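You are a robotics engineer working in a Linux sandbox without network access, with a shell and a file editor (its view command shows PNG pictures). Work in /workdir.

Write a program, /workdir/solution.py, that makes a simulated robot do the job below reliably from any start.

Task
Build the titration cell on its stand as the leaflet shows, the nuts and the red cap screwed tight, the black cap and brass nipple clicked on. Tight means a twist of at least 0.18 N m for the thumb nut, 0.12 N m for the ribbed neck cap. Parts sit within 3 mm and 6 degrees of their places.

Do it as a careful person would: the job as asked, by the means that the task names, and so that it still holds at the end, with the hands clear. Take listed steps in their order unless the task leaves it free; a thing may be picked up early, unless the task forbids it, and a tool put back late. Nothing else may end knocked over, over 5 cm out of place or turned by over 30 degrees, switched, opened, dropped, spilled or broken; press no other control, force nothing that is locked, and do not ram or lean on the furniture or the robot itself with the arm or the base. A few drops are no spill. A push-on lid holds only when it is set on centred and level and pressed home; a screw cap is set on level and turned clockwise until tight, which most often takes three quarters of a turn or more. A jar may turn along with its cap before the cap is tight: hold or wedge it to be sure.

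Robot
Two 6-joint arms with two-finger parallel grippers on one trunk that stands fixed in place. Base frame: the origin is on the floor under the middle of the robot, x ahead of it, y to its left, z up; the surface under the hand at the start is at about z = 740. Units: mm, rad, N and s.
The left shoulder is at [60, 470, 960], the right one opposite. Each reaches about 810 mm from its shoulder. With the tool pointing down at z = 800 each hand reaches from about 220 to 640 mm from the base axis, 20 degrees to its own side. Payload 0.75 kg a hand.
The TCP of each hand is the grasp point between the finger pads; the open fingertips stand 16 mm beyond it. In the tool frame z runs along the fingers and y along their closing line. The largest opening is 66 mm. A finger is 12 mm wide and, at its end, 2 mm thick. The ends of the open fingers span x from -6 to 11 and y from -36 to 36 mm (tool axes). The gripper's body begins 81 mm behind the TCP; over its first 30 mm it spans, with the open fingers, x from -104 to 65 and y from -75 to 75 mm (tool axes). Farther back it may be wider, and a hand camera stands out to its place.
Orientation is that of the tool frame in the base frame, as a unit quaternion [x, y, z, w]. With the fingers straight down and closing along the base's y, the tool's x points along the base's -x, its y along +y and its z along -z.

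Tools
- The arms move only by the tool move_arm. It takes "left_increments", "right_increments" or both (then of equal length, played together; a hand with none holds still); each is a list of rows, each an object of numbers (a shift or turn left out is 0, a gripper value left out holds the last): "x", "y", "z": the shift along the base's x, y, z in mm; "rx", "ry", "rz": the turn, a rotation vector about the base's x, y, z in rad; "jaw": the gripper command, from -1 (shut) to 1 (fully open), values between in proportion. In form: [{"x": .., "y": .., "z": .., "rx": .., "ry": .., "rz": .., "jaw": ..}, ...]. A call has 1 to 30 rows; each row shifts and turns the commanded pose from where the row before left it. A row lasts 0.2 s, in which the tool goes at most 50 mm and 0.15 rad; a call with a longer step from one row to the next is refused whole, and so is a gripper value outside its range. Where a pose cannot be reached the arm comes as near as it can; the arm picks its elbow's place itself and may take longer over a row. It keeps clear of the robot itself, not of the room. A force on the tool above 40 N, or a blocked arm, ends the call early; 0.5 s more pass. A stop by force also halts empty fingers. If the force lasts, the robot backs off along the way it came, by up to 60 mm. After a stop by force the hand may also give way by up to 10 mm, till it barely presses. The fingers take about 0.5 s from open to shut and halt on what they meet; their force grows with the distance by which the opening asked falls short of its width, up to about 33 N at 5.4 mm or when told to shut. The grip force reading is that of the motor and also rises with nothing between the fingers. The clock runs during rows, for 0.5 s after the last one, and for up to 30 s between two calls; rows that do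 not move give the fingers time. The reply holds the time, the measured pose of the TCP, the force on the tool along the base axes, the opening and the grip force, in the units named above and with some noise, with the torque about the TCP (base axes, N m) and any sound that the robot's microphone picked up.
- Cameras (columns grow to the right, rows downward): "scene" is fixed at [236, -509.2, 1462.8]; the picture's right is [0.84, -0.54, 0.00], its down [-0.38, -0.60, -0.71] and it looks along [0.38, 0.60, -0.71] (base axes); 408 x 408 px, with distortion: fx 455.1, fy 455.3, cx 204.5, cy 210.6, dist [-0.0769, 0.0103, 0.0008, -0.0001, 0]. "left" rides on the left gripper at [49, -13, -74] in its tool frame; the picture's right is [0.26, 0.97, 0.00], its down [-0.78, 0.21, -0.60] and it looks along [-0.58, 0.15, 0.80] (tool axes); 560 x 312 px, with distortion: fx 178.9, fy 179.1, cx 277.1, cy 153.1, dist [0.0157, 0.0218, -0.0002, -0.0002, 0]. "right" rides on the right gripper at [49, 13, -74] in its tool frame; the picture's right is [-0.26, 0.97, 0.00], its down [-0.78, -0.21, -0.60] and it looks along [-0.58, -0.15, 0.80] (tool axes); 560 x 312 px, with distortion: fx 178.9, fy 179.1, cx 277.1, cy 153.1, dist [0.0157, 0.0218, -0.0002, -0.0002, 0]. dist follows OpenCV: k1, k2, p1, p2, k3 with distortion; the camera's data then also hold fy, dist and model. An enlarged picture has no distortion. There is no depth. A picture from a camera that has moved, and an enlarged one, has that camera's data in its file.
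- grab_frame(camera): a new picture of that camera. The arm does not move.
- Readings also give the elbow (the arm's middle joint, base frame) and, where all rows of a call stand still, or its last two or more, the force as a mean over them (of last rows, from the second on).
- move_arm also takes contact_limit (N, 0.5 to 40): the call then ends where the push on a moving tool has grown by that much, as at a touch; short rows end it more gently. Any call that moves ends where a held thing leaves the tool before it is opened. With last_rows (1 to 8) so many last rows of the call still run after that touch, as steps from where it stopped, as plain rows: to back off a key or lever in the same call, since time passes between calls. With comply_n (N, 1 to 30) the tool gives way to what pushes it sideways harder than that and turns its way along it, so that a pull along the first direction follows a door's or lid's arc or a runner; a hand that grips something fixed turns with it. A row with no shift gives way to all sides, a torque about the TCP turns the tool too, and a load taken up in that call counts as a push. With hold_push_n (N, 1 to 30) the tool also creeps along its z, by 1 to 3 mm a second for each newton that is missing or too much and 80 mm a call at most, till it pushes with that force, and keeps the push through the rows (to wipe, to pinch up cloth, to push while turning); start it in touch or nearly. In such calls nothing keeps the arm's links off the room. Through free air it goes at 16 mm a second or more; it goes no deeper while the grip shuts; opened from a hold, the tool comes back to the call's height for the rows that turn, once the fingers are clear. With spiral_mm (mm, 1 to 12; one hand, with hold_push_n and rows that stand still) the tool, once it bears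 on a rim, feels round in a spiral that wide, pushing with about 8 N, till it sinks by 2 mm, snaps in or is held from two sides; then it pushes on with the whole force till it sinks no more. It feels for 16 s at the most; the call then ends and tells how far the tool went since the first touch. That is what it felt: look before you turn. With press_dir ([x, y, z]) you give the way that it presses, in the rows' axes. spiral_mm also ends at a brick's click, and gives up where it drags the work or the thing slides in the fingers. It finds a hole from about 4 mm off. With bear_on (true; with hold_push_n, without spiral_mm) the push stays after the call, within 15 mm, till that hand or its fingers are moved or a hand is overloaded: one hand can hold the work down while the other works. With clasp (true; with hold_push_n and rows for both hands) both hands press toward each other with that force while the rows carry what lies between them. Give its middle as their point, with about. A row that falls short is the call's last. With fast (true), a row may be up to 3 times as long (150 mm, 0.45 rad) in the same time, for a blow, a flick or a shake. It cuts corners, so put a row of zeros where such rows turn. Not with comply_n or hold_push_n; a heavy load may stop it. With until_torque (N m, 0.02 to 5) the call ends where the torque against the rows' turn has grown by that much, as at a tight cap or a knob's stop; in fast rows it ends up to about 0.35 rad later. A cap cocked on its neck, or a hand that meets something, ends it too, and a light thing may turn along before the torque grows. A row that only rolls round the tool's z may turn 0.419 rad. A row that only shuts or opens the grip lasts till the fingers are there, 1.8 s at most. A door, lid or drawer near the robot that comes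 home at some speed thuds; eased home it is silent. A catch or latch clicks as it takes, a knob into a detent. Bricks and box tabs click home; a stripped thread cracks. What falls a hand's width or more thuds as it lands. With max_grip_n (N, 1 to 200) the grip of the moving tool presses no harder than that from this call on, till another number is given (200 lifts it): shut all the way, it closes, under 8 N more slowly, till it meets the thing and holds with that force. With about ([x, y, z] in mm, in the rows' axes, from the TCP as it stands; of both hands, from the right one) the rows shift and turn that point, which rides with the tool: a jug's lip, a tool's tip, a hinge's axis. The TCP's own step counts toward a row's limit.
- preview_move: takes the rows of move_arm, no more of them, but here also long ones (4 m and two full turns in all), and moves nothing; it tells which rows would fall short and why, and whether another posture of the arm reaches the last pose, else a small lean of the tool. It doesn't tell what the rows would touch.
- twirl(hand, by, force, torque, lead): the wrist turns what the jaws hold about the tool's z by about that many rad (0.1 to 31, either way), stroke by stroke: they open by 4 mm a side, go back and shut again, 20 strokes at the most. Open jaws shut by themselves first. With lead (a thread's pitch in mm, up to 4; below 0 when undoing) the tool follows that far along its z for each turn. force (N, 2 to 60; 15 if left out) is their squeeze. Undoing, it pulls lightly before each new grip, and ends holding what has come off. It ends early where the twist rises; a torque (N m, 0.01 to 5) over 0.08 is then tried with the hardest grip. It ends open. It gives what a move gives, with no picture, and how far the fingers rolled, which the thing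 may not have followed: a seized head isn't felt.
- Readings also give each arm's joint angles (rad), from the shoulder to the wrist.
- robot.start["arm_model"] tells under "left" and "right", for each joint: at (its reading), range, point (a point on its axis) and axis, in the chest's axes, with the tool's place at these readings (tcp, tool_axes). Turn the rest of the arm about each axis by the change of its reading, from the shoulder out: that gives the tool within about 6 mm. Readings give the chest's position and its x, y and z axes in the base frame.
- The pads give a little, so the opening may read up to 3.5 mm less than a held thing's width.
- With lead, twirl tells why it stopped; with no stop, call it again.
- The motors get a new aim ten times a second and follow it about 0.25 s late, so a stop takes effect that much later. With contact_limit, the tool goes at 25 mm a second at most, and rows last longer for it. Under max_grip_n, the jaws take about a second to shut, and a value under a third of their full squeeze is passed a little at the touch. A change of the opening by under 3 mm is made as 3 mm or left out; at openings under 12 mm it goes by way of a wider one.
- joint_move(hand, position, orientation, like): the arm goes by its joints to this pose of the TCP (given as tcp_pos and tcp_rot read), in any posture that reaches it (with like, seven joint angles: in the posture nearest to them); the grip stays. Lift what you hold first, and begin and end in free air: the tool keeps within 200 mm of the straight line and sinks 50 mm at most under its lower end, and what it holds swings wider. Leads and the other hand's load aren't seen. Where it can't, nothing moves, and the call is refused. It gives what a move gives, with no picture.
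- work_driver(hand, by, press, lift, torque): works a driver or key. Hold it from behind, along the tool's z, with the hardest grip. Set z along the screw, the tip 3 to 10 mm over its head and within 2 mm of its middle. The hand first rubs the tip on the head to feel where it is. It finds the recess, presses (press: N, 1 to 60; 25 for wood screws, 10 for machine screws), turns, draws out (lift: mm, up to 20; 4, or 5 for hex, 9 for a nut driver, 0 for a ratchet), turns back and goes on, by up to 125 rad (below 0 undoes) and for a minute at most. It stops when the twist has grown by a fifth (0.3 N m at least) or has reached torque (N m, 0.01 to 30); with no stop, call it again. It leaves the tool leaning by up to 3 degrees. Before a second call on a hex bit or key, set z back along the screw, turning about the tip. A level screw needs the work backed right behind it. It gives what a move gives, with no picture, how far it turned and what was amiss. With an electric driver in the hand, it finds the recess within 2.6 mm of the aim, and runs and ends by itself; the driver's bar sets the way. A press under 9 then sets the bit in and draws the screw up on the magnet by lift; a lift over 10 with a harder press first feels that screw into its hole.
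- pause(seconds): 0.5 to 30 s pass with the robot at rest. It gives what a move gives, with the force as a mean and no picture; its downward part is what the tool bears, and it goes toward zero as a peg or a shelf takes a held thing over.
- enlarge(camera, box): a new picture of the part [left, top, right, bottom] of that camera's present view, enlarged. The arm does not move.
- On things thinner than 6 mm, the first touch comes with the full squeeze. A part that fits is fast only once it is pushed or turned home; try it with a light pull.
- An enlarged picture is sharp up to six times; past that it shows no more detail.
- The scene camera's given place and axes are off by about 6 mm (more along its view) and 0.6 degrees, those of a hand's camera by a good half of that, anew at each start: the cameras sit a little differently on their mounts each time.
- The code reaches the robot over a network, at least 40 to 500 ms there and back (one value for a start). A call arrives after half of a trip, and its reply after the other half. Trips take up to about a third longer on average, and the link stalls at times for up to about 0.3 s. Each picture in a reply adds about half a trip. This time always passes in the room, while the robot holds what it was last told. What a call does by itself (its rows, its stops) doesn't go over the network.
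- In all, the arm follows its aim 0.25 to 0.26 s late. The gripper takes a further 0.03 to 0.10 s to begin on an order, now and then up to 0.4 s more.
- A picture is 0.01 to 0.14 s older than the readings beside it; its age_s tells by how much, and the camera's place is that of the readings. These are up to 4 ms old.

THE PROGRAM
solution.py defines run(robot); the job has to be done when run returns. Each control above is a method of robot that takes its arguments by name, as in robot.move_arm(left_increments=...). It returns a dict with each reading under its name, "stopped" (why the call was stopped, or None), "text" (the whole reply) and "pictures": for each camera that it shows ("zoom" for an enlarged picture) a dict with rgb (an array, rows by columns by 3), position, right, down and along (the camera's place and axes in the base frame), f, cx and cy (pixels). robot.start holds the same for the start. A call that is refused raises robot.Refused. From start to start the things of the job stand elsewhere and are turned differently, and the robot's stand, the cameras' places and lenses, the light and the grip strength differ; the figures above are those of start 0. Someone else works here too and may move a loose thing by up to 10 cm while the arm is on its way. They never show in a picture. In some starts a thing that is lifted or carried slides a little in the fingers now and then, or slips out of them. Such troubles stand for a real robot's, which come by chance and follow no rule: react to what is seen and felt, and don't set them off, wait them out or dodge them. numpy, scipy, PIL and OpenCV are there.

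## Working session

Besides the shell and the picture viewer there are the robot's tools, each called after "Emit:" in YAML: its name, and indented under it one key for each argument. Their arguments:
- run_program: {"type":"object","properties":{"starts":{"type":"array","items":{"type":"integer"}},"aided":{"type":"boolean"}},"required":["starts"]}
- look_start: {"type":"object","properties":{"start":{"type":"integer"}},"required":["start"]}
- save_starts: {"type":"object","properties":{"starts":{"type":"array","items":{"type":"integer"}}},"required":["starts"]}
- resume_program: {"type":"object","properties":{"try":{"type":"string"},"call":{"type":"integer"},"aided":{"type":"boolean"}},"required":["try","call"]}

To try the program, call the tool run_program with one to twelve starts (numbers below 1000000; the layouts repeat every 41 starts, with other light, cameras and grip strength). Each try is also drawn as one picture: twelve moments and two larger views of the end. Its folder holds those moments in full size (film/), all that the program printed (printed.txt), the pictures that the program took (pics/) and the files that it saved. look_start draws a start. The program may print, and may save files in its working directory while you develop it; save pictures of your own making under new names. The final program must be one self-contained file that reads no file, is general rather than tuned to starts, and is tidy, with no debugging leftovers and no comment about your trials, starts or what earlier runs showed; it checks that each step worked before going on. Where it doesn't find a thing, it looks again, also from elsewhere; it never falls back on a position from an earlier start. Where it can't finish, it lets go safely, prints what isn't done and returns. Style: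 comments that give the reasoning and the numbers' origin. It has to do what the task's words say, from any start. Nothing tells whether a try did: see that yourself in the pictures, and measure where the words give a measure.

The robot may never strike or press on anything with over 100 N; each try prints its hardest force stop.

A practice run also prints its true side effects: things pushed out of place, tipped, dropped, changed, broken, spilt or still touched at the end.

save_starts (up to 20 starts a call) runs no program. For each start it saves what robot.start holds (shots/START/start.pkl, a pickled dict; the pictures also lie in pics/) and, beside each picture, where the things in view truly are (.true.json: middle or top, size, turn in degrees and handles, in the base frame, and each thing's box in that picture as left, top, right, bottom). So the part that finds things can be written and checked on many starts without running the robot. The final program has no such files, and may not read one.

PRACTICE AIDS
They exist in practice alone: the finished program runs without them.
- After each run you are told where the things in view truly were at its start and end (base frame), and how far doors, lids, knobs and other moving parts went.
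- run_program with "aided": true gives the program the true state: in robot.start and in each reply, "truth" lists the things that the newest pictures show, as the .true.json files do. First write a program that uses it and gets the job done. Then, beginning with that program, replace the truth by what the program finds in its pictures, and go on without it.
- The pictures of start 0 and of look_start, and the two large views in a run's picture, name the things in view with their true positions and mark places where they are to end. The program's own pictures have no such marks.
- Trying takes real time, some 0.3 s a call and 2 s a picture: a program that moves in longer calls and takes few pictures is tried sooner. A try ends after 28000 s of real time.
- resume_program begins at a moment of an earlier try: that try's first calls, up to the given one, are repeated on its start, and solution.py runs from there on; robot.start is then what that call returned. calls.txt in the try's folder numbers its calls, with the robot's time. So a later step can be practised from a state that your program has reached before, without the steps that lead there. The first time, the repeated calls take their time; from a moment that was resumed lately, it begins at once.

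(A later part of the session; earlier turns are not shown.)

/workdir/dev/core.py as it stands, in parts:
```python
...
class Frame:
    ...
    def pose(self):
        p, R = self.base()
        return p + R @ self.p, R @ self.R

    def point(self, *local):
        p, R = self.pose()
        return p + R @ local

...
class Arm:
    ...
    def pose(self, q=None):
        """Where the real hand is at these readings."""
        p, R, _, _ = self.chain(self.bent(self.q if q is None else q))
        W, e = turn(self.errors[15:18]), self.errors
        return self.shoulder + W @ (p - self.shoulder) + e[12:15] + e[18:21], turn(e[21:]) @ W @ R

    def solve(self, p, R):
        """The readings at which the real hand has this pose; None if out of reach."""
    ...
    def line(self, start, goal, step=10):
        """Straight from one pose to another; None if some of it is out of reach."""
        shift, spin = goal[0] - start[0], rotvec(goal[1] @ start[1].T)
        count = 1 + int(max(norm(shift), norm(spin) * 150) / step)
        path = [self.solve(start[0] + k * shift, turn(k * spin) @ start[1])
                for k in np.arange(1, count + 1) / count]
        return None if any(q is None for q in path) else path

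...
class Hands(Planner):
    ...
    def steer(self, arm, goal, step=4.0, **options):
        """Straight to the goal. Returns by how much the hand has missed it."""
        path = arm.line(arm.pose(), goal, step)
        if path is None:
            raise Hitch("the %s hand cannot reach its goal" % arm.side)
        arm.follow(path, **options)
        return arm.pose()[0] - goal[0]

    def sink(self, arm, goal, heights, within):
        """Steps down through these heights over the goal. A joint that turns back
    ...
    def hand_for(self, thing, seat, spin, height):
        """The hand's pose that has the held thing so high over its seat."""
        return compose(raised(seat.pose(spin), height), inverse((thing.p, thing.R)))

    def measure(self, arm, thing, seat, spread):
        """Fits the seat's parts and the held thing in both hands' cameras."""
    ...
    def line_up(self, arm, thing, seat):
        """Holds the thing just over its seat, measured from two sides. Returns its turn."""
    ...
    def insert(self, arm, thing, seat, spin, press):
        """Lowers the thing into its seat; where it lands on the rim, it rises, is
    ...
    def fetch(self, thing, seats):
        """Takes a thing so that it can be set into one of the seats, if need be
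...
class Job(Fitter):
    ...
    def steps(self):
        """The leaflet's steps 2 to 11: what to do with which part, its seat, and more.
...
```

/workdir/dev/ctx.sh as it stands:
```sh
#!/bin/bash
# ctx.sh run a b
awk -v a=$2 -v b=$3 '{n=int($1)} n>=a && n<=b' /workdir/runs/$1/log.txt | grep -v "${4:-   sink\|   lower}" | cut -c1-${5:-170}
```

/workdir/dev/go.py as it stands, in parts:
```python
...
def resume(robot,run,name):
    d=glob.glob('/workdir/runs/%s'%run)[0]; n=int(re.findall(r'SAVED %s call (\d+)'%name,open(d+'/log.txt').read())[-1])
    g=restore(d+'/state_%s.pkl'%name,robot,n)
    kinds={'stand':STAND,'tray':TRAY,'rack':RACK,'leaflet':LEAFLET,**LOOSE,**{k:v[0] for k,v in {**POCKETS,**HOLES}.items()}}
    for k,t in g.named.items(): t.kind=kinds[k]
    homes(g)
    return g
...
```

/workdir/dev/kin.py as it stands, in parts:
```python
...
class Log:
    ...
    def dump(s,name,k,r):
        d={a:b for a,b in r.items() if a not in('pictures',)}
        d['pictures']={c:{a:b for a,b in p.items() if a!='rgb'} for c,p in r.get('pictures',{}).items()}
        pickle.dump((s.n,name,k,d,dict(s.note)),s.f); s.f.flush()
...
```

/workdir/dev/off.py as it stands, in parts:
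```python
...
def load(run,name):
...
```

Emit:
resume_program:
  try: "runs/047_start1"
  call: 796

```text
start 1: the program ran to its end; ended at 1766 s after 278 calls; force stops 0; side effects: none; picture: runs/049_start1/film.png
truly, at the start (base frame, mm): cell stand middle [447.0, 98.0, 813.0], turned -92.0 degrees; cell cup middle [583.0, 144.0, 777.0], turned -68.0 degrees; cell gasket middle [412.0, 250.0, 745.0], turned -103.0 degrees; cell head middle [463.0, 417.0, 754.0], turned -85.0 degrees; spacer middle [475.0, -70.0, 784.0], turned -107.0 degrees; spacer middle [460.0, -123.0, 784.0], turned -107.0 degrees; small stir bar middle [444.0, -176.0, 756.0], turned -107.0 degrees; joint sleeve middle [422.0, -55.0, 754.0], turned -107.0 degrees; joint sleeve middle [407.0, -108.0, 754.0], turned -107.0 degrees; joint sleeve middle [391.0, -160.0, 754.0], turned -107.0 degrees; septum plug middle [376.0, -213.0, 751.0], turned -107.0 degrees; generator electrode middle [644.0, -132.0, 806.0], turned -105.0 degrees; indicator electrode middle [618.0, -228.0, 810.0], turned -105.0 degrees; gas inlet middle [657.0, -84.0, 807.0], turned -105.0 degrees; bead tube middle [631.0, -180.0, 848.0], turned -105.0 degrees; vent stopper middle [428.0, -229.0, 754.0], turned -107.0 degrees
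truly, at the end (base frame, mm): cell stand middle [391.0, 96.0, 813.0], turned -94.0 degrees; cell cup middle [391.0, 96.0, 817.0], turned -128.0 degrees; cell gasket middle [392.0, 97.0, 854.0], turned -125.0 degrees; cell head middle [391.0, 96.0, 873.0], turned -94.0 degrees; spacer middle [395.0, 151.0, 820.0], turned -141.0 degrees; small stir bar middle [392.0, 98.0, 788.0], turned -3.0 degrees; joint sleeve middle [407.0, 79.0, 872.0], turned -117.0 degrees; joint sleeve middle [409.0, 112.0, 872.0], turned -105.0 degrees; joint sleeve middle [390.0, -160.0, 754.0], turned -107.0 degrees; septum plug middle [374.0, 81.0, 886.0], turned -136.0 degrees; generator electrode middle [644.0, -132.0, 806.0], turned -105.0 degrees; indicator electrode middle [618.0, -228.0, 810.0], turned -105.0 degrees; gas inlet middle [657.0, -84.0, 807.0], turned -105.0 degrees; bead tube middle [631.0, -180.0, 848.0], turned -105.0 degrees; vent stopper middle [427.0, -228.0, 754.0], turned -107.0 degrees; thumb nut middle [387.0, 42.0, 881.0], turned -173.0 degrees
```

```bash
cd /workdir; cat > dev/hyst.py <<'E'
import pickle,sys,numpy as np
np.set_printoptions(precision=2,suppress=True,linewidth=200)
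D=pickle.load(open('/workdir/runs/%s/hyst.pkl'%sys.argv[1],'rb'))
for side in ('right','left'):
    S=[d for d in D if d['side']==side]; print(side,len(S),'bend',S[0]['bend']*1e3,'w',S[0]['w'])
    for d in S:
        d['tau']=d['F'][:3]@d['rates'][:3]/1000+d['F'][3:]@d['rates'][3:]
        d['Hz']=(d['H']+np.linalg.inv(d['prior']))@d['twist']
    q0=np.mean([d['q'] for d in S],0)
    print(' tau std',np.std([d['tau'] for d in S],0),' lag std mrad',np.std([d['aim']-d['q'] for d in S],0)*1e3)
    models={'none':lambda d:np.zeros((6,0)),'way':lambda d:d['J']*d['way']*1e-3,'tau':lambda d:d['J']*d['tau']*1e-3,'lag':lambda d:d['J']*(d['aim']-d['q']),'q':lambda d:d['J']*(d['q']-q0)}
    for name,m in models.items():
        A=[np.c_[np.eye(6),m(d)] for d in S]
        N=sum(a.T@d['H']@a for a,d in zip(A,S)); b=sum(a.T@d['Hz'] for a,d in zip(A,S)); C=np.linalg.inv(N+1e-9*np.eye(len(N))); th=C@b
        chi=0; E=[]
        for a,d in zip(A,S):
            r=d['Hz']-d['H']@a@th; e=np.linalg.solve(d['H']+1e-3*np.eye(6),r); chi+=e@r; E.append(e)
        print(' ',name,'chi2/n %.1f'%(chi/len(S)),'resid',np.std(E,0)*[1,1,1,57,57,57],'coef',th[6:],'+-',np.sqrt(np.diag(C))[6:])
E
python3 dev/hyst.py 049_start1
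```

```text
right 45 bend [ 0.   -0.17 -0.29 -0.84 -1.1   0.  ] w [-0.   11.73  5.41  0.03  0.47  0.  ]
 tau std [0.35 0.62 1.22 0.06 0.72 0.03]  lag std mrad [ 2.89 19.43  7.43  6.8   5.52  8.15]
  none chi2/n 22.1 resid [0.12 0.12 0.14 0.05 0.06 0.03] coef [] +- []
  way chi2/n 18.6 resid [0.12 0.12 0.12 0.05 0.06 0.03] coef [ 0.02  0.12  0.03  0.07  0.15 -0.01] +- [0.01 0.02 0.02 0.05 0.03 0.18]
  tau chi2/n 18.3 resid [0.12 0.12 0.12 0.05 0.06 0.03] coef [-0.13 -0.11  0.25  2.81 -0.51  2.55] +- [0.04 0.03 0.06 1.14 0.22 5.74]
  lag chi2/n 19.1 resid [0.12 0.12 0.13 0.05 0.06 0.03] coef [ 0.01  0.01  0.01 -0.    0.01  0.  ] +- [0.   0.   0.   0.01 0.01 0.02]
  q chi2/n 20.4 resid [0.12 0.12 0.12 0.05 0.06 0.03] coef [-0.    0.01  0.   -0.    0.   -0.  ] +- [0. 0. 0. 0. 0. 0.]
left 45 bend [ 0.   -0.06 -0.04 -1.86  0.88  0.  ] w [-0.   10.3   5.26  0.01  0.1   0.  ]
 tau std [0.25 0.47 1.63 0.1  1.1  0.02]  lag std mrad [ 2.59 19.    7.27  3.12  5.15  4.85]
  none chi2/n 11.1 resid [0.12 0.12 0.11 0.07 0.05 0.03] coef [] +- []
  way chi2/n 10.8 resid [0.12 0.12 0.12 0.07 0.06 0.03] coef [ 0.01 -0.08 -0.03 -0.06  0.03 -0.04] +- [0.02 0.04 0.03 0.03 0.03 0.18]
  tau chi2/n 10.8 resid [0.12 0.12 0.11 0.08 0.05 0.03] coef [-0.07  0.06  0.02  0.86 -0.05 15.45] +- [0.11 0.11 0.07 0.54 0.15 7.51]
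  lag chi2/n 10.8 resid [0.12 0.12 0.11 0.08 0.05 0.03] coef [ 0.01 -0.    0.01  0.01  0.    0.01] +- [0.01 0.   0.   0.01 0.01 0.04]
  q chi2/n 10.4 resid [0.12 0.12 0.11 0.08 0.06 0.03] coef [0.   0.   0.   0.   0.01 0.01] +- [0.   0.   0.   0.   0.   0.01]
```

```bash
cd /workdir; cat dev/land.py; dev/ctx.sh 047_start1 850 975 "sink\|left head\|right head\|third sleeve 0" 100 | awk '/lower/{ if (!p) print; p=1; last=$0; next} {p=0; print}' | head -50
```

```text
import sys,glob,re,numpy as np,cv2
ENT={'sleeve':12.5,'septum':9.6}
pts={}
for d in sorted(glob.glob('/workdir/runs/%s*'%sys.argv[1])):
    name=None
    for l in open(d+'/log.txt'):
        m=re.search(r'plan (\w+ sleeve|septum).*?(left|right)',l)
        if m: side=m[2]
        m=re.search(r'SAVED (\w+)_over',l)
        if m:
            name=m[1] if m[1].split('_')[-1] in ENT else None; att=0; rec=[]; continue
        if not name: continue
        m=re.search(r'lower (\S+) (\S+) \[(.*?)\]',l)
        if m: rec.append((float(m[2]),np.array(m[3].split(),float)))
        elif rec and re.match(r'\d+\.\d+ ',l):
            e=ENT[name.split('_')[-1]]; ok=rec[-1][0]<e-2.5
            aside=np.array([np.cos(2.4*att),np.sin(2.4*att)])*.5*max(att-1,0)**.5
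            near=[r for r in rec if r[0]<e+.7]
            if near: pts.setdefault((name,side),[]).append((*(near[0][1][:2]+aside),ok,att))
            att+=1; rec=[]
            if ok: name=None
ims=[]
for k,v in sorted(pts.items()):
    im=np.full((300,300,3),255,np.uint8); S=45
    for r in (1,2,3): cv2.circle(im,(150,150),r*S,(200,200,200),1)
    for x,y,ok,att in v: cv2.circle(im,(int(150+x*S),int(150-y*S)),4,(0,160,0) if ok else (0,0,255),-1 if att==0 else 1)
    cv2.putText(im,'%s %s %d/%d'%(*k,sum(p[2] for p in v),len(v)),(3,14),0,.5,(0,0,0),1); ims.append(im)
ims+=[ims[0]*0]*(-len(ims)%4)
cv2.imwrite('/tmp/m.png',np.vstack([np.hstack(ims[i:i+4]) for i in range(0,len(ims),4)]))
854    lower 13.2 11.9 [ 0.6 -0.7 -1.4] [-3.9 -5.7  1.8]
929 LOST third sleeve it does not go into its place
933.295 left stand 0.62 0.72 0.65 0.00 [216  47  51   0] d [ 0.1 -0.8  0.3] [ 0.  -0.  -0.3] 1.50s
934 plan third sleeve (4, 'right', 41)
940 SAVED third_sleeve_over call 940
944    lower 14.0 12.8 [-0.6 -0.8 -1.2] [1.  1.  0.8]
973 SEATED third sleeve [-0.5  0.4  0.5] 0.50
973 SAVED third_sleeve call 973
973 plan generator (9, 'right', 46)
```

```bash
cd /workdir; cat > solution.py <<'E'
import sys; sys.path.insert(0,'/workdir/dev')
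from go import *
def run(robot):
    g=resume(robot,'047_start1','second_sleeve'); head=g.named['head']; rng=np.random.default_rng(1); out=[]
    _,name,seat=[s for s in g.steps() if s[1]=='third sleeve'][0]; t=g.named[name]
    a=g.fetch(t,[seat]).arm; spin=g.line_up(a,t,seat)
    for i in range(50):
        aside=np.r_[rng.uniform(-1.6,1.6,2),0]
        def goal(h): p,R=g.hand_for(t,seat,spin,h); return p+aside,R
        g.sink(a,goal(seat.entry),(10,6.5,3.5),2.0); free=a.force[2]; h=seat.entry+3.5; rec=[]
        for k in range(8):
            f=t.point(0,0,t.kind.foot)-seat.pose()[0]; rec.append((*f,*a.force,a.force[2]-free))
            if f[2]<-4 or a.force[2]-free>4: break
            h=min(h,f[2]+seat.entry)-1.3; g.steer(a,goal(h),learn=0)
        out.append(np.array(rec))
        g.steer(a,g.hand_for(t,seat,spin,seat.entry+13),learn=.3)
        if i%2: g.measure(a,t,seat,[0.5,0.1,1,0.02,0.03,0.005])
    pickle.dump((out,a.pose()[1]),open('grid.pkl','wb'))
E
```

```text
(no output)
```

Emit:
resume_program:
  try: "runs/047_start1"
  call: 796

```text
start 1: the program ran to its end; ended at 2054 s after 498 calls; force stops 0; side effects: tc sleeve2 is still touched; picture: runs/050_start1/film.png
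truly, at the start (base frame, mm): cell stand middle [447.0, 98.0, 813.0], turned -92.0 degrees; cell cup middle [583.0, 144.0, 777.0], turned -68.0 degrees; cell gasket middle [412.0, 250.0, 745.0], turned -103.0 degrees; cell head middle [463.0, 417.0, 754.0], turned -85.0 degrees; spacer middle [475.0, -70.0, 784.0], turned -107.0 degrees; spacer middle [460.0, -123.0, 784.0], turned -107.0 degrees; small stir bar middle [444.0, -176.0, 756.0], turned -107.0 degrees; joint sleeve middle [422.0, -55.0, 754.0], turned -107.0 degrees; joint sleeve middle [407.0, -108.0, 754.0], turned -107.0 degrees; joint sleeve middle [391.0, -160.0, 754.0], turned -107.0 degrees; septum plug middle [376.0, -213.0, 751.0], turned -107.0 degrees; generator electrode middle [644.0, -132.0, 806.0], turned -105.0 degrees; indicator electrode middle [618.0, -228.0, 810.0], turned -105.0 degrees; gas inlet middle [657.0, -84.0, 807.0], turned -105.0 degrees; bead tube middle [631.0, -180.0, 848.0], turned -105.0 degrees; vent stopper middle [428.0, -229.0, 754.0], turned -107.0 degrees
truly, at the end (base frame, mm): cell stand middle [391.0, 96.0, 813.0], turned -94.0 degrees; cell cup middle [391.0, 96.0, 817.0], turned -128.0 degrees; cell head middle [391.0, 96.0, 873.0], turned -94.0 degrees; spacer middle [395.0, 151.0, 820.0], turned -141.0 degrees; spacer middle [387.0, 42.0, 820.0], turned -139.0 degrees; joint sleeve middle [407.0, 79.0, 872.0], turned -117.0 degrees; joint sleeve middle [409.0, 112.0, 872.0], turned -105.0 degrees; joint sleeve middle [375.0, 117.0, 899.0], turned -110.0 degrees; septum plug middle [374.0, 81.0, 886.0], turned -136.0 degrees; generator electrode middle [644.0, -132.0, 806.0], turned -105.0 degrees; indicator electrode middle [618.0, -228.0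, 810.0], turned -105.0 degrees; gas inlet middle [657.0, -84.0, 807.0], turned -105.0 degrees; bead tube middle [631.0, -180.0, 848.0], turned -105.0 degrees; vent stopper middle [427.0, -228.0, 754.0], turned -107.0 degrees; thumb nut middle [387.0, 42.0, 881.0], turned -172.0 degrees; thumb nut middle [395.0, 151.0, 881.0], turned -164.0 degrees
```

```bash
cd /workdir; cat > dev/grid.py <<'E'
import pickle,sys,numpy as np,cv2
out,R=pickle.load(open('/workdir/runs/%s/grid.pkl'%sys.argv[1],'rb'))
im=np.full((800,800,3),255,np.uint8); S=120; P=lambda x,y:(int(400+x*S),int(400-y*S))
for r in (1,2,3): cv2.circle(im,(400,400),r*S,(200,200,200),1)
cv2.arrowedLine(im,P(0,0),P(*R[:2,2]*4),(200,150,0),2)
for rec in out:
    ok=rec[-1,2]<-3; i=np.flatnonzero(rec[:,2]<0.4)
    if not len(i): continue
    i=i[0]; c=(0,160,0) if ok else (0,0,255)
    cv2.circle(im,P(*rec[i,:2]),6,c,-1); cv2.putText(im,'%.1f'%(rec[i:,2].min() if not ok else rec[i,2]),P(rec[i,0]+.06,rec[i,1]),0,.4,c,1)
    if i: cv2.line(im,P(*rec[i-1,:2]),P(*rec[i,:2]),(180,180,180),1)
cv2.imwrite('/tmp/m.png',im); print(sum(r[-1,2]<-3 for r in out),len(out))
E
python3 dev/grid.py 050_start1
```

```text
9 50
```

View /tmp/m.png

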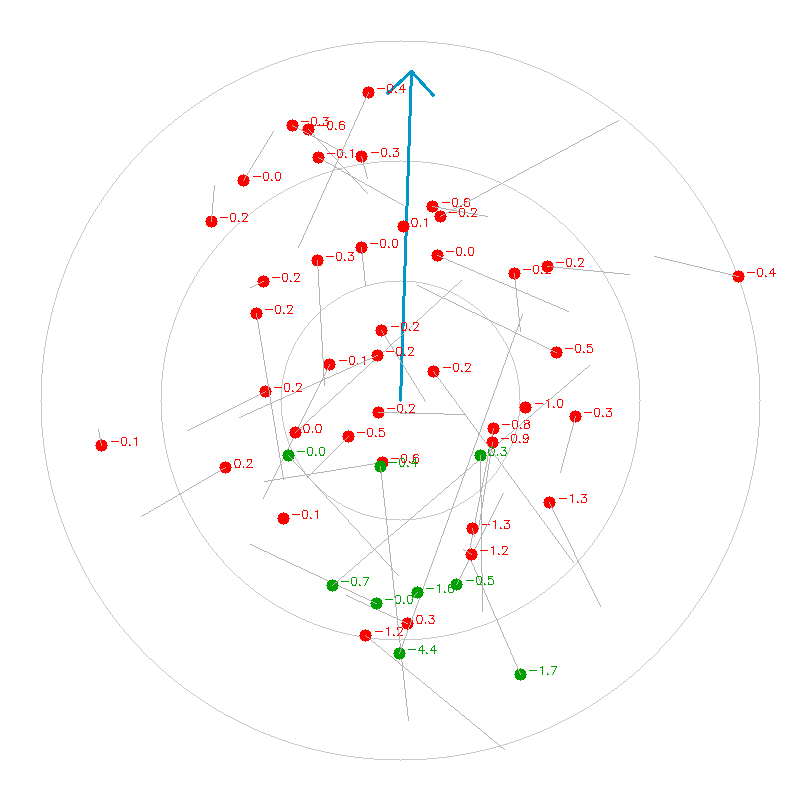

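```bash
cd /workdir; ls; ls src dev; wc -l src/*; cat solution.py | head -50; cat /tmp/dev_solution.py
```

```text
dev
pics
runs
shots
solution.py
src
start0
dev:
__pycache__
aid.py
build.py
core.py
ctx.sh
dims.py
fitdims.py
fits.py
go.py
grid.py
harness.py
hyst.py
kin.py
land.py
live.py
margins.py
mont.py
off.py
offl.py
parts.py
rec.py
slides.py
sm.py
sm.sh
standtrack.py
sub.py
sur.py
sv.py
tries.py
vis.py

src:
10_geometry.py
20_parts.py
30_belief.py
40_arm.py
50_vision.py
60_bench.py
70_find.py
80_skills.py
82_fasten.py
90_job.py
   209 src/10_geometry.py
   172 src/20_parts.py
   136 src/30_belief.py
   270 src/40_arm.py
   283 src/50_vision.py
   215 src/60_bench.py
   151 src/70_find.py
   357 src/80_skills.py
   118 src/82_fasten.py
   236 src/90_job.py
  2147 total
import sys; sys.path.insert(0,'/workdir/dev')
from go import *
def run(robot):
    g=resume(robot,'047_start1','second_sleeve'); head=g.named['head']; rng=np.random.default_rng(1); out=[]
    _,name,seat=[s for s in g.steps() if s[1]=='third sleeve'][0]; t=g.named[name]
    a=g.fetch(t,[seat]).arm; spin=g.line_up(a,t,seat)
    for i in range(50):
        aside=np.r_[rng.uniform(-1.6,1.6,2),0]
        def goal(h): p,R=g.hand_for(t,seat,spin,h); return p+aside,R
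        g.sink(a,goal(seat.entry),(10,6.5,3.5),2.0); free=a.force[2]; h=seat.entry+3.5; rec=[]
        for k in range(8):
            f=t.point(0,0,t.kind.foot)-seat.pose()[0]; rec.append((*f,*a.force,a.force[2]-free))
            if f[2]<-4 or a.force[2]-free>4: break
            h=min(h,f[2]+seat.entry)-1.3; g.steer(a,goal(h),learn=0)
        out.append(np.array(rec))
        g.steer(a,g.hand_for(t,seat,spin,seat.entry+13),learn=.3)
        if i%2: g.measure(a,t,seat,[0.5,0.1,1,0.02,0.03,0.005])
    pickle.dump((out,a.pose()[1]),open('grid.pkl','wb'))
import sys; sys.path.insert(0,'/workdir/dev')
from go import *
def run(robot): go(robot)
```

```bash
cd /workdir; cat src/80_skills.py
```

```text
# ----------------------------------------------------------------------------
# Planning: which hand takes a part, how, and by way of which place.
# ----------------------------------------------------------------------------

def on_bench(kind, place, R, keyed=False):
    """Seats on the bench top. A round thing on its side gets two, as a hand may have it by either half."""
    at = np.r_[place[:2] - R[:2] @ kind.skin.mean(0), TABLE - (kind.skin @ R[2]).min()]
    return [Seat(None, at, 4, R @ rz(half), keyed) for half in (0, np.pi)[:1 + (lean(R) > 0.3)]]


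def squared(kind, hand):
    """The same hold on a round thing, but with its y along the fingers' closing line."""
    return hand if kind.keyed else compose((np.zeros(3), rz(np.pi / 2 - bearing(hand[1][:, 1]))), hand)


# A way to bring a thing to a seat; `hand` is the hand's pose in the thing's axes. Its ease is 12 at best.
Way = collections.namedtuple("Way", "ease arm hand seat")
NO_WAY = Way(-25.0, None, None, None)


class Planner(Finder):
    TILTS = np.array([0, 10, 20, 28, 35, 41, 46, 51, 57]) * DEG
    SWINGS = np.array([0, 12, -12, 25, -25, 40, -40, 55, -55, 75, -75]) * DEG

    def ease(self, room, pose, gap, rise):
        """How good a place for the hand, and the way up from it, is: clearance up to 6 mm,
        less strain. The fingers' model is on the stout side and may just graze something."""
        postures, spare = [room.arm.solve(*raised(pose, height)) for height in (0, rise / 2, rise)], 6.0
        strain = max(map(room.arm.strain, postures))
        for q in postures:
            if strain == np.inf or (spare := room.left(q, gap, spare)) < -0.3:
                return -np.inf
        return min(spare, 8 * spare - 7) - strain

    def grasps(self, arm, thing, grip, tilt, rise):
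        """Ways to take a thing at this tilt, the easiest first: their ease, and the hand."""
        room, pose = Room(self, arm, skip=[] if thing.kind.keyed else [thing], alone=True), thing.pose()
        ahead, axis, ways = bearing(thing.point(*grip.at, 0) - arm.shoulder), pose[1][:, 2], []
        turns = [(ahead + swung, tilt) for swung in self.SWINGS]
        if abs(axis[2]) < 0.7:
            turns = itertools.product((bearing(axis), bearing(-axis)), {tilt, -tilt})
        floor = pose[0][2] + (thing.kind.skin @ pose[1][2]).min()
        for azimuth, slant in turns:
            R = tool(azimuth, slant)
            for place in grip.places(pose[1].T @ R):
                # The fingertips stay 1.2 mm over what the thing rests on.
                p = thing.point(*place)
                p -= R[:, 2] * max(floor + 1.2 + 5 * np.sin(tilt) - (p + R @ [3.5, 0, 16])[2], 0) / np.cos(tilt)
                ways.append((self.ease(room, (p, R), grip.width + 10, rise) - 0.5 * abs(wrap(azimuth - ahead)),
                             compose(inverse(pose), (p, R))))
        return sorted(ways, key=lambda way: -way[0])

    def setting(self, arm, thing, seat, hand):
        """The ease of the best turn of a thing in its seat for a hand that holds it so, and that turn."""
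        room = Room(self, arm, skip=[thing], alone=True, berth=0 if seat.base else 12)
        pose, hand = seat.pose(), squared(thing.kind, hand)
        ahead = bearing(pose[0] - arm.shoulder) - bearing(pose[1] @ hand[1][:, 1]) + np.pi / 2
        swings = [wrap(-ahead)] if seat.keyed else self.SWINGS if seat.base else np.arange(-165, 170, 15) * DEG
        # On the bench, or if the grip has come out low, the fingertips may land first, by up to 4 mm.
        hover = 4 if thing.parent is arm or not seat.base else 0
        poses = {swung: raised(compose(seat.pose(ahead + swung), hand), hover) for swung in swings}
        return max((self.ease(room, pose, thing.kind.grip.width + seat.play, seat.entry + 25) - 0.5 * abs(swung),
                    ahead + swung) for swung, pose in poses.items())

    def plan(self, thing, seats):
        """The way that suits both the taking and the setting best."""
        kind, best = thing.kind, NO_WAY
        if thing.parent in self.arms:
            holds = [(6.0, thing.parent, inverse((thing.p, thing.R)))]
        else:
            # A wide thing, held off its middle, turns in a tilted grip more readily.
            holds = [(ease - (8 if kind.radius > 30 else 2) * tilt, arm, hand)
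                     for arm, tilt in itertools.product(self.arms, self.TILTS) for ease, hand in
                     self.grasps(arm, thing, kind.grip, tilt, 30 - kind.foot)[:None if kind.keyed else 4]]
        for (ease, arm, hand), seat in itertools.product(sorted(holds, key=lambda hold: -hold[0]), seats):
            if ease + 6 > best.ease:
                way = Way(ease + self.setting(arm, thing, seat, hand)[0], arm, hand, seat)
                best = max(best, way, key=lambda way: way.ease)
        return best

    def effort(self, p, tilt):
        """For each arm, the strain of a hand at this point."""
        return np.array([min(arm.strain(arm.solve(p, tool(bearing(p - arm.shoulder), tilt))), 100)
                         for arm in self.arms])

    def free_places(self, thing, ends, avoid=()):
        """Places on the bench with some 45 mm of room round the thing, the best first: two
        for each choice of the hands that take it from, or bring it to, the ends."""
        bodies, room = [t.body() for t in self.things if t is not thing] + list(avoid), thing.body().size + 45
        grid = np.array([[x, y, TABLE + 5] for x in range(290, 600, 20) for y in range(-280, 480, 20)])
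        free = np.array([min(body.clearance(p[None], room) for body in bodies) - room for p in grid])
        here = np.array([self.effort(p + 20 * EZ, 0) for p in grid])
        there = [np.minimum(self.effort(end + 30 * EZ, 0.3), self.effort(end + 30 * EZ, 0.7) + 3) for end in ends]
        places = []
        for hands in itertools.product((0, 1), repeat=len(ends)):
            worth = free - 0.02 * norm(grid - ends[0]) - 2 * sum(here[:, i] + e[i] for i, e in zip(hands, there))
            for handicap in (0, 10):
                places.append((worth.max() - handicap, grid[worth.argmax()]))
                worth[norm(grid - places[-1][1]) < 50] = -np.inf
        return [p for worth, p in sorted(places, key=lambda place: -place[0]) if worth > -100]

    def detour(self, thing, seats):
        """The best two ways, to a place on the bench and on from there to one of the seats."""
        kind, now, best = thing.kind, (thing.parent, thing.p, thing.R), (NO_WAY, NO_WAY)
        turns = [(rz(heading * DEG) @ rest, lean(rest) > 1) for rest in kind.rests() if lean(rest) < 2.2
                 for heading in range(0, 360, 30 if lean(rest) > 1 else 360)]
        for place in self.free_places(thing, [thing.pose()[0], seats[0].pose()[0]]):
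            for R, keyed in turns:
                first = self.plan(thing, on_bench(kind, place, R, keyed))
                if first.arm:
                    # Supposing it lay there:
                    spin = self.setting(first.arm, thing, first.seat, first.hand)[1]
                    thing.parent, (thing.p, thing.R) = None, first.seat.pose(spin)
                    best = max(best, (first, self.plan(thing, seats)), key=lambda ways: sum(w.ease for w in ways))
                    thing.parent, thing.p, thing.R = now
            if min(way.ease for way in best) > -2:
                break
        return best


# ----------------------------------------------------------------------------
# Handling: taking a part, and setting it into its seat.
# ----------------------------------------------------------------------------

class Hands(Planner):
    # How far a thing may have slid between the pads: along them, and turning about the closing line.
    SLIDE = np.array([2.5, 0.1, 3.5, 0.005, 0.03, 0.005])

    def steer(self, arm, goal, step=4.0, **options):
        """Straight to the goal. Returns by how much the hand has missed it."""
        path = arm.line(arm.pose(), goal, step)
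        if path is None:
            raise Hitch("the %s hand cannot reach its goal" % arm.side)
        arm.follow(path, **options)
        return arm.pose()[0] - goal[0]

    def sink(self, arm, goal, heights, within):
        """Steps down through these heights over the goal. A joint that turns back
        crosses its friction and misses by some mm, so a hand that is not within
        so many mm sideways rises and comes down anew."""
        for _ in range(4):
            for height in heights:
                miss = self.steer(arm, raised(goal, height), 6)
                self.log("   sink %.1f" % height, miss, arm.force)
            if norm(miss[:2]) < within:
                break
            within, heights = 1.2 * within, heights[-1] + np.array([14, 7, 3, 0])

    def reach(self, arm, goal, within):
        """Sinks onto the goal; the last 3 mm go by halves, as the joints move in jerks."""
        self.sink(arm, goal, (12, 7, 3), within)
        for share in (0.35, 0, 0, 0):
            high = arm.pose()[0][2] - goal[0][2]
            if high > 0.8:
                self.steer(arm, raised(goal, share * high))

    def rise(self, arm, height):
        self.steer(arm, raised(arm.pose(), height), 6, learn=0.3)

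    def see(self, camera, thing, *others):
        return self.fit(camera.shoot(thing.body().corners, 10), thing, *others)

    def expect(self, camera, thing):
        if not self.see(camera, thing):
            raise Hitch("it is not where it was")

    def grasp(self, arm, thing, grip, hand):
        """Brings the fingers down round the thing and shuts them."""
        self.park(arm.other)
        rise = min(max(thing.kind.top - grip.band[0] + 25, 40), 60)
        while rise > 25 and arm.solve(*raised(compose(thing.pose(), hand), rise)) is None:
            rise -= 8
        self.go(arm, arm.solve(*raised(compose(thing.pose(), hand), rise)), jaw=grip.width + 10)
        # A light tray or rack slides a little whenever a part is taken from it.
        root = thing.supports()[-1]
        root.loosen([2, 2, 0, 0, 0, 0.02 * root.kind.keyed])
        self.expect(arm.camera, thing)
        self.steer(arm, raised(compose(thing.pose(), hand), 20), 8)
        self.expect(arm.camera, thing)
        goal = compose(thing.pose(), hand)
        self.reach(arm, goal, 2.5)
        arm.jaw(0)
        self.log("grasped", thing.name, arm.gap, grip.width, arm.pose()[0] - goal[0], arm.force)
        if not max(grip.width - 4.5, 0.5) < arm.gap < grip.width + 3:
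            arm.jaw(grip.width + 10)
            raise Hitch("the fingers missed it")
        arm.held = arm.gap

    def take(self, thing, way):
        """Lifts a thing clear of a pocket, a hole or its seat, and of low things near it."""
        arm, kind = way.arm, thing.kind
        if thing.parent is arm:
            return
        lift = max(28 - kind.foot * (lean(thing.pose()[1]) < 1), (way.seat.entry + 12) * (thing.parent is way.seat.base))
        self.grasp(arm, thing, kind.grip, way.hand)
        thing.hand_to(arm, [1, 0.3, 1, 0.015, 0.03, 0.015])
        # The pads have drawn it to the middle between them, and square to them.
        local = np.r_[kind.grip.at, kind.grip.band[0] + 4]
        held, R = thing.p + thing.R @ local, swing(thing.R[:, 2], unit(thing.R[:, 2] * [1, 0, 1])) @ thing.R
        held[1] = np.sign(held[1]) * kind.grip.wall
        thing.p, thing.R = inverse(squared(kind, inverse((held - R @ local, R))))
        self.rise(arm, lift)
        self.log("lifted", arm.gap, arm.force)

    def refit(self, arm, thing):
        """Seeks a held thing that has turned between the pads. True if it is found."""
        pads = np.array([3.5, 0, 11])
        guesses = [(arm, pads + ry(a) @ (thing.p - pads), ry(a) @ thing.R) for a in np.arange(-90, 91, 10) * DEG]
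        view = arm.camera.shoot(arm.point(*pads)[None], thing.body().size + 20)
        found = self.try_out(view, thing, guesses, [3.5, 0.3, 4.5, 0.01, 0.08, 0.01])
        if not found:
            thing.put(*guesses[len(guesses) // 2], self.SLIDE)
        return found

    def hand_for(self, thing, seat, spin, height):
        """The hand's pose that has the held thing so high over its seat."""
        return compose(raised(seat.pose(spin), height), inverse((thing.p, thing.R)))

    def measure(self, arm, thing, seat, spread):
        """Fits the seat's parts and the held thing in both hands' cameras."""
        chain = seat.base.supports()
        chain[-1].loosen([0.4, 0.4, 0, 0, 0, 0.004])
        thing.loosen(spread)
        around = np.array([thing.point(0, 0, thing.kind.foot - 8), thing.point(0, 0, min(thing.kind.top, 20))])
        seat_seen = thing_seen = False
        for camera in (arm.other.camera, arm.camera):
            view = camera.shoot(around, thing.kind.radius + 20)
            placed = self.fit(view, *chain, judged=len(chain))
            seat_seen |= placed
            # Without the seat, an error of the other arm would be laid on the thing.
            thing_seen |= (placed or camera is arm.camera) and self.fit(view, thing)
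        if not (seat_seen and thing_seen):
            raise Hitch("it has slid in the fingers" if seat_seen else "its seat is not where it was")

    def line_up(self, arm, thing, seat):
        """Holds the thing just over its seat, measured from two sides. Returns its turn."""
        spin = self.setting(arm, thing, seat, inverse((thing.p, thing.R)))[1]
        self.park(arm.other)
        self.go(arm, arm.solve(*self.hand_for(thing, seat, spin, seat.entry + 16)))
        mouth = seat.pose()[0] + (seat.entry + thing.kind.foot + 8) * EZ
        seated = arm.bodies(arm.solve(*self.hand_for(thing, seat, spin, 0)))
        self.vantage(arm.other, mouth, [thing.body(), seat.base.body()], thing.kind.radius + 22,
                     [mouth - arm.camera.pose()[0]], seated)
        self.measure(arm, thing, seat, self.SLIDE)
        return spin

    def lower(self, arm, thing, seat, spin, aside, press):
        """Feels its way down. Returns how high over its seat the thing stays."""
        def goal(height):
            p, R = self.hand_for(thing, seat, spin, height)
            return p + aside, R

        self.sink(arm, goal(seat.entry), (10, 6.5, 3.5), 2.0)
        free, height = arm.force[2], seat.entry + 3.5
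        above = thing.pose()[0][2] - seat.pose()[0][2]
        while True:
            careful = above > seat.entry - 6 or above < 7
            height = min(height, above) - 2.0 if careful else max(above - 16, 4)
            miss = self.steer(arm, goal(height), learn=0)
            above = thing.pose()[0][2] - seat.pose()[0][2]
            self.log("   lower %.1f %.1f" % (height, above), miss, arm.force)
            limit = 4.0 if above > seat.entry - 2.5 else press
            if arm.force[2] - free > limit or height < above - 2 - limit or above < -4:
                return above

    def insert(self, arm, thing, seat, spin, press):
        """Lowers the thing into its seat; where it lands on the rim, it rises, is
        measured anew and is tried a little to another side."""
        for attempt in range(12):
            # Each try is a golden angle on, so that none is like an earlier one.
            aside = rz(2.4 * attempt)[:, 0] * 0.6 * (attempt > 1)
            above = self.lower(arm, thing, seat, spin, aside, press)
            if above < seat.entry - 2.5:
                return above
            self.log("   believed", thing.point(0, 0, thing.kind.foot) - seat.pose()[0], thing.pose()[1][:2, 2] / DEG)
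            self.measure(arm, thing, seat, [0.5, 0.1, 1, 0.02, 0.03, 0.005])
            self.log("   contact", thing.point(0, 0, thing.kind.foot) - seat.pose()[0], thing.pose()[1][:2, 2] / DEG)
            self.steer(arm, self.hand_for(thing, seat, spin, seat.entry + 13), learn=0.3)
            self.measure(arm, thing, seat, [0.5, 0.1, 1, 0.02, 0.03, 0.005])
        raise Hitch("it does not go into its place")

    def release(self, arm, thing, seat, spin, above=0.0):
        arm.jaw(thing.kind.grip.width + seat.play)
        thing.put(seat.base, seat.at + above * EZ, rz(spin) @ seat.R, [0.5, 0.5, 0.5, 0.01, 0.01, 0.01])
        self.rise(arm, min(thing.kind.top - thing.kind.grip.band[0] + 20, 40))

    def shift(self, thing, way):
        """Brings a thing to a seat on the bench."""
        arm, seat = way.arm, way.seat
        self.take(thing, way)
        spin = self.setting(arm, thing, seat, inverse((thing.p, thing.R)))[1]
        self.go(arm, arm.solve(*self.hand_for(thing, seat, spin, 25)))
        thing.loosen(self.SLIDE)
        self.see(arm.camera, thing)
        self.lower(arm, thing, seat, spin, np.zeros(3), 3.0)
        self.release(arm, thing, seat, spin)
        thing.put(None, thing.p, thing.R, lying_spread(thing.kind, thing.R))
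        self.expect(arm.camera, thing)

    def put_down(self, thing, avoid=()):
        """Brings a thing to a free place on the bench. Where the hand cannot turn it
        to any side that it rests on, it is let go leaning on its foot."""
        places = self.free_places(thing, [thing.pose()[0]], avoid)
        for R in thing.kind.rests() + [ry(angle) for angle in (1.2, 0.8, 0.4, 0)]:
            way = self.plan(thing, [seat for place in places for seat in on_bench(thing.kind, place, R)])
            if way.arm:
                return self.shift(thing, way)
        raise Trouble("no hand can set the %s down" % thing.name)

    def fetch(self, thing, seats):
        """Takes a thing so that it can be set into one of the seats, if need be
        after setting it down elsewhere or on another side. Returns the way."""
        for _ in range(8):
            way = self.plan(thing, seats)
            first, second = self.detour(thing, seats) if way.ease < -5 else (NO_WAY, NO_WAY)
            self.log("plan", thing.name, *[(round(w.ease), w.arm.side, round(lean(-w.hand[1]) / DEG)) for w in (way, first, second) if w.arm])
            if way.arm and min(first.ease, second.ease) < way.ease + 3:
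                # Once it is in the hand, the plan is made anew for the hold as it has come out.
                if thing.parent is way.arm:
                    return way
                self.take(thing, way)
            elif first.arm:
                self.shift(thing, first)
            else:
                break
        raise Trouble("no hand can bring the %s to its place" % thing.name)

    def seated(self, thing, seat, cameras=(), within=1.5):
        """True if a thing sits level in its seat, no more than so many mm too high,
        as the cameras measure it or, with none given, as it was last seen."""
        if thing.parent is not seat.base:
            return False
        if cameras:
            thing.loosen([1, 1, 2, 0.04, 0.04, 0])
            if not sum(self.see(camera, thing, *seat.base.supports()[:2]) for camera in cameras):
                raise Hitch("it is not in its place")
        off = thing.p - seat.at
        self.log("SEATED", thing.name, off, lean(thing.R) / DEG)
        if norm(off[:2]) > 2.5 or off[2] > within or lean(thing.R) > 5 * DEG:
            return False
        # It bears on its seat, unless a thread or a catch holds it up.
        thing.put(seat.base, thing.p - (within <= 1.5) * off[2] * EZ,
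                  rz(bearing(thing.R[:, 0])), [0.3, 0.3, 0.15, 0.001, 0.001, 0.005 * thing.kind.keyed])
        return True

    def place(self, thing, seat, within=1.5, press=5.0):
        """Sets a thing into its seat, unless it is there. True if it then sits well."""
        if self.seated(thing, seat, (), within):
            return True
        arm = self.fetch(thing, [seat]).arm
        spin = self.line_up(arm, thing, seat)
        self.save(thing.name + " over")
        above = self.insert(arm, thing, seat, spin, press)
        self.release(arm, thing, seat, spin, np.clip(above, 0, within) if within > 1.5 else 0)
        return self.seated(thing, seat, [arm.other.camera, arm.camera], within)
```

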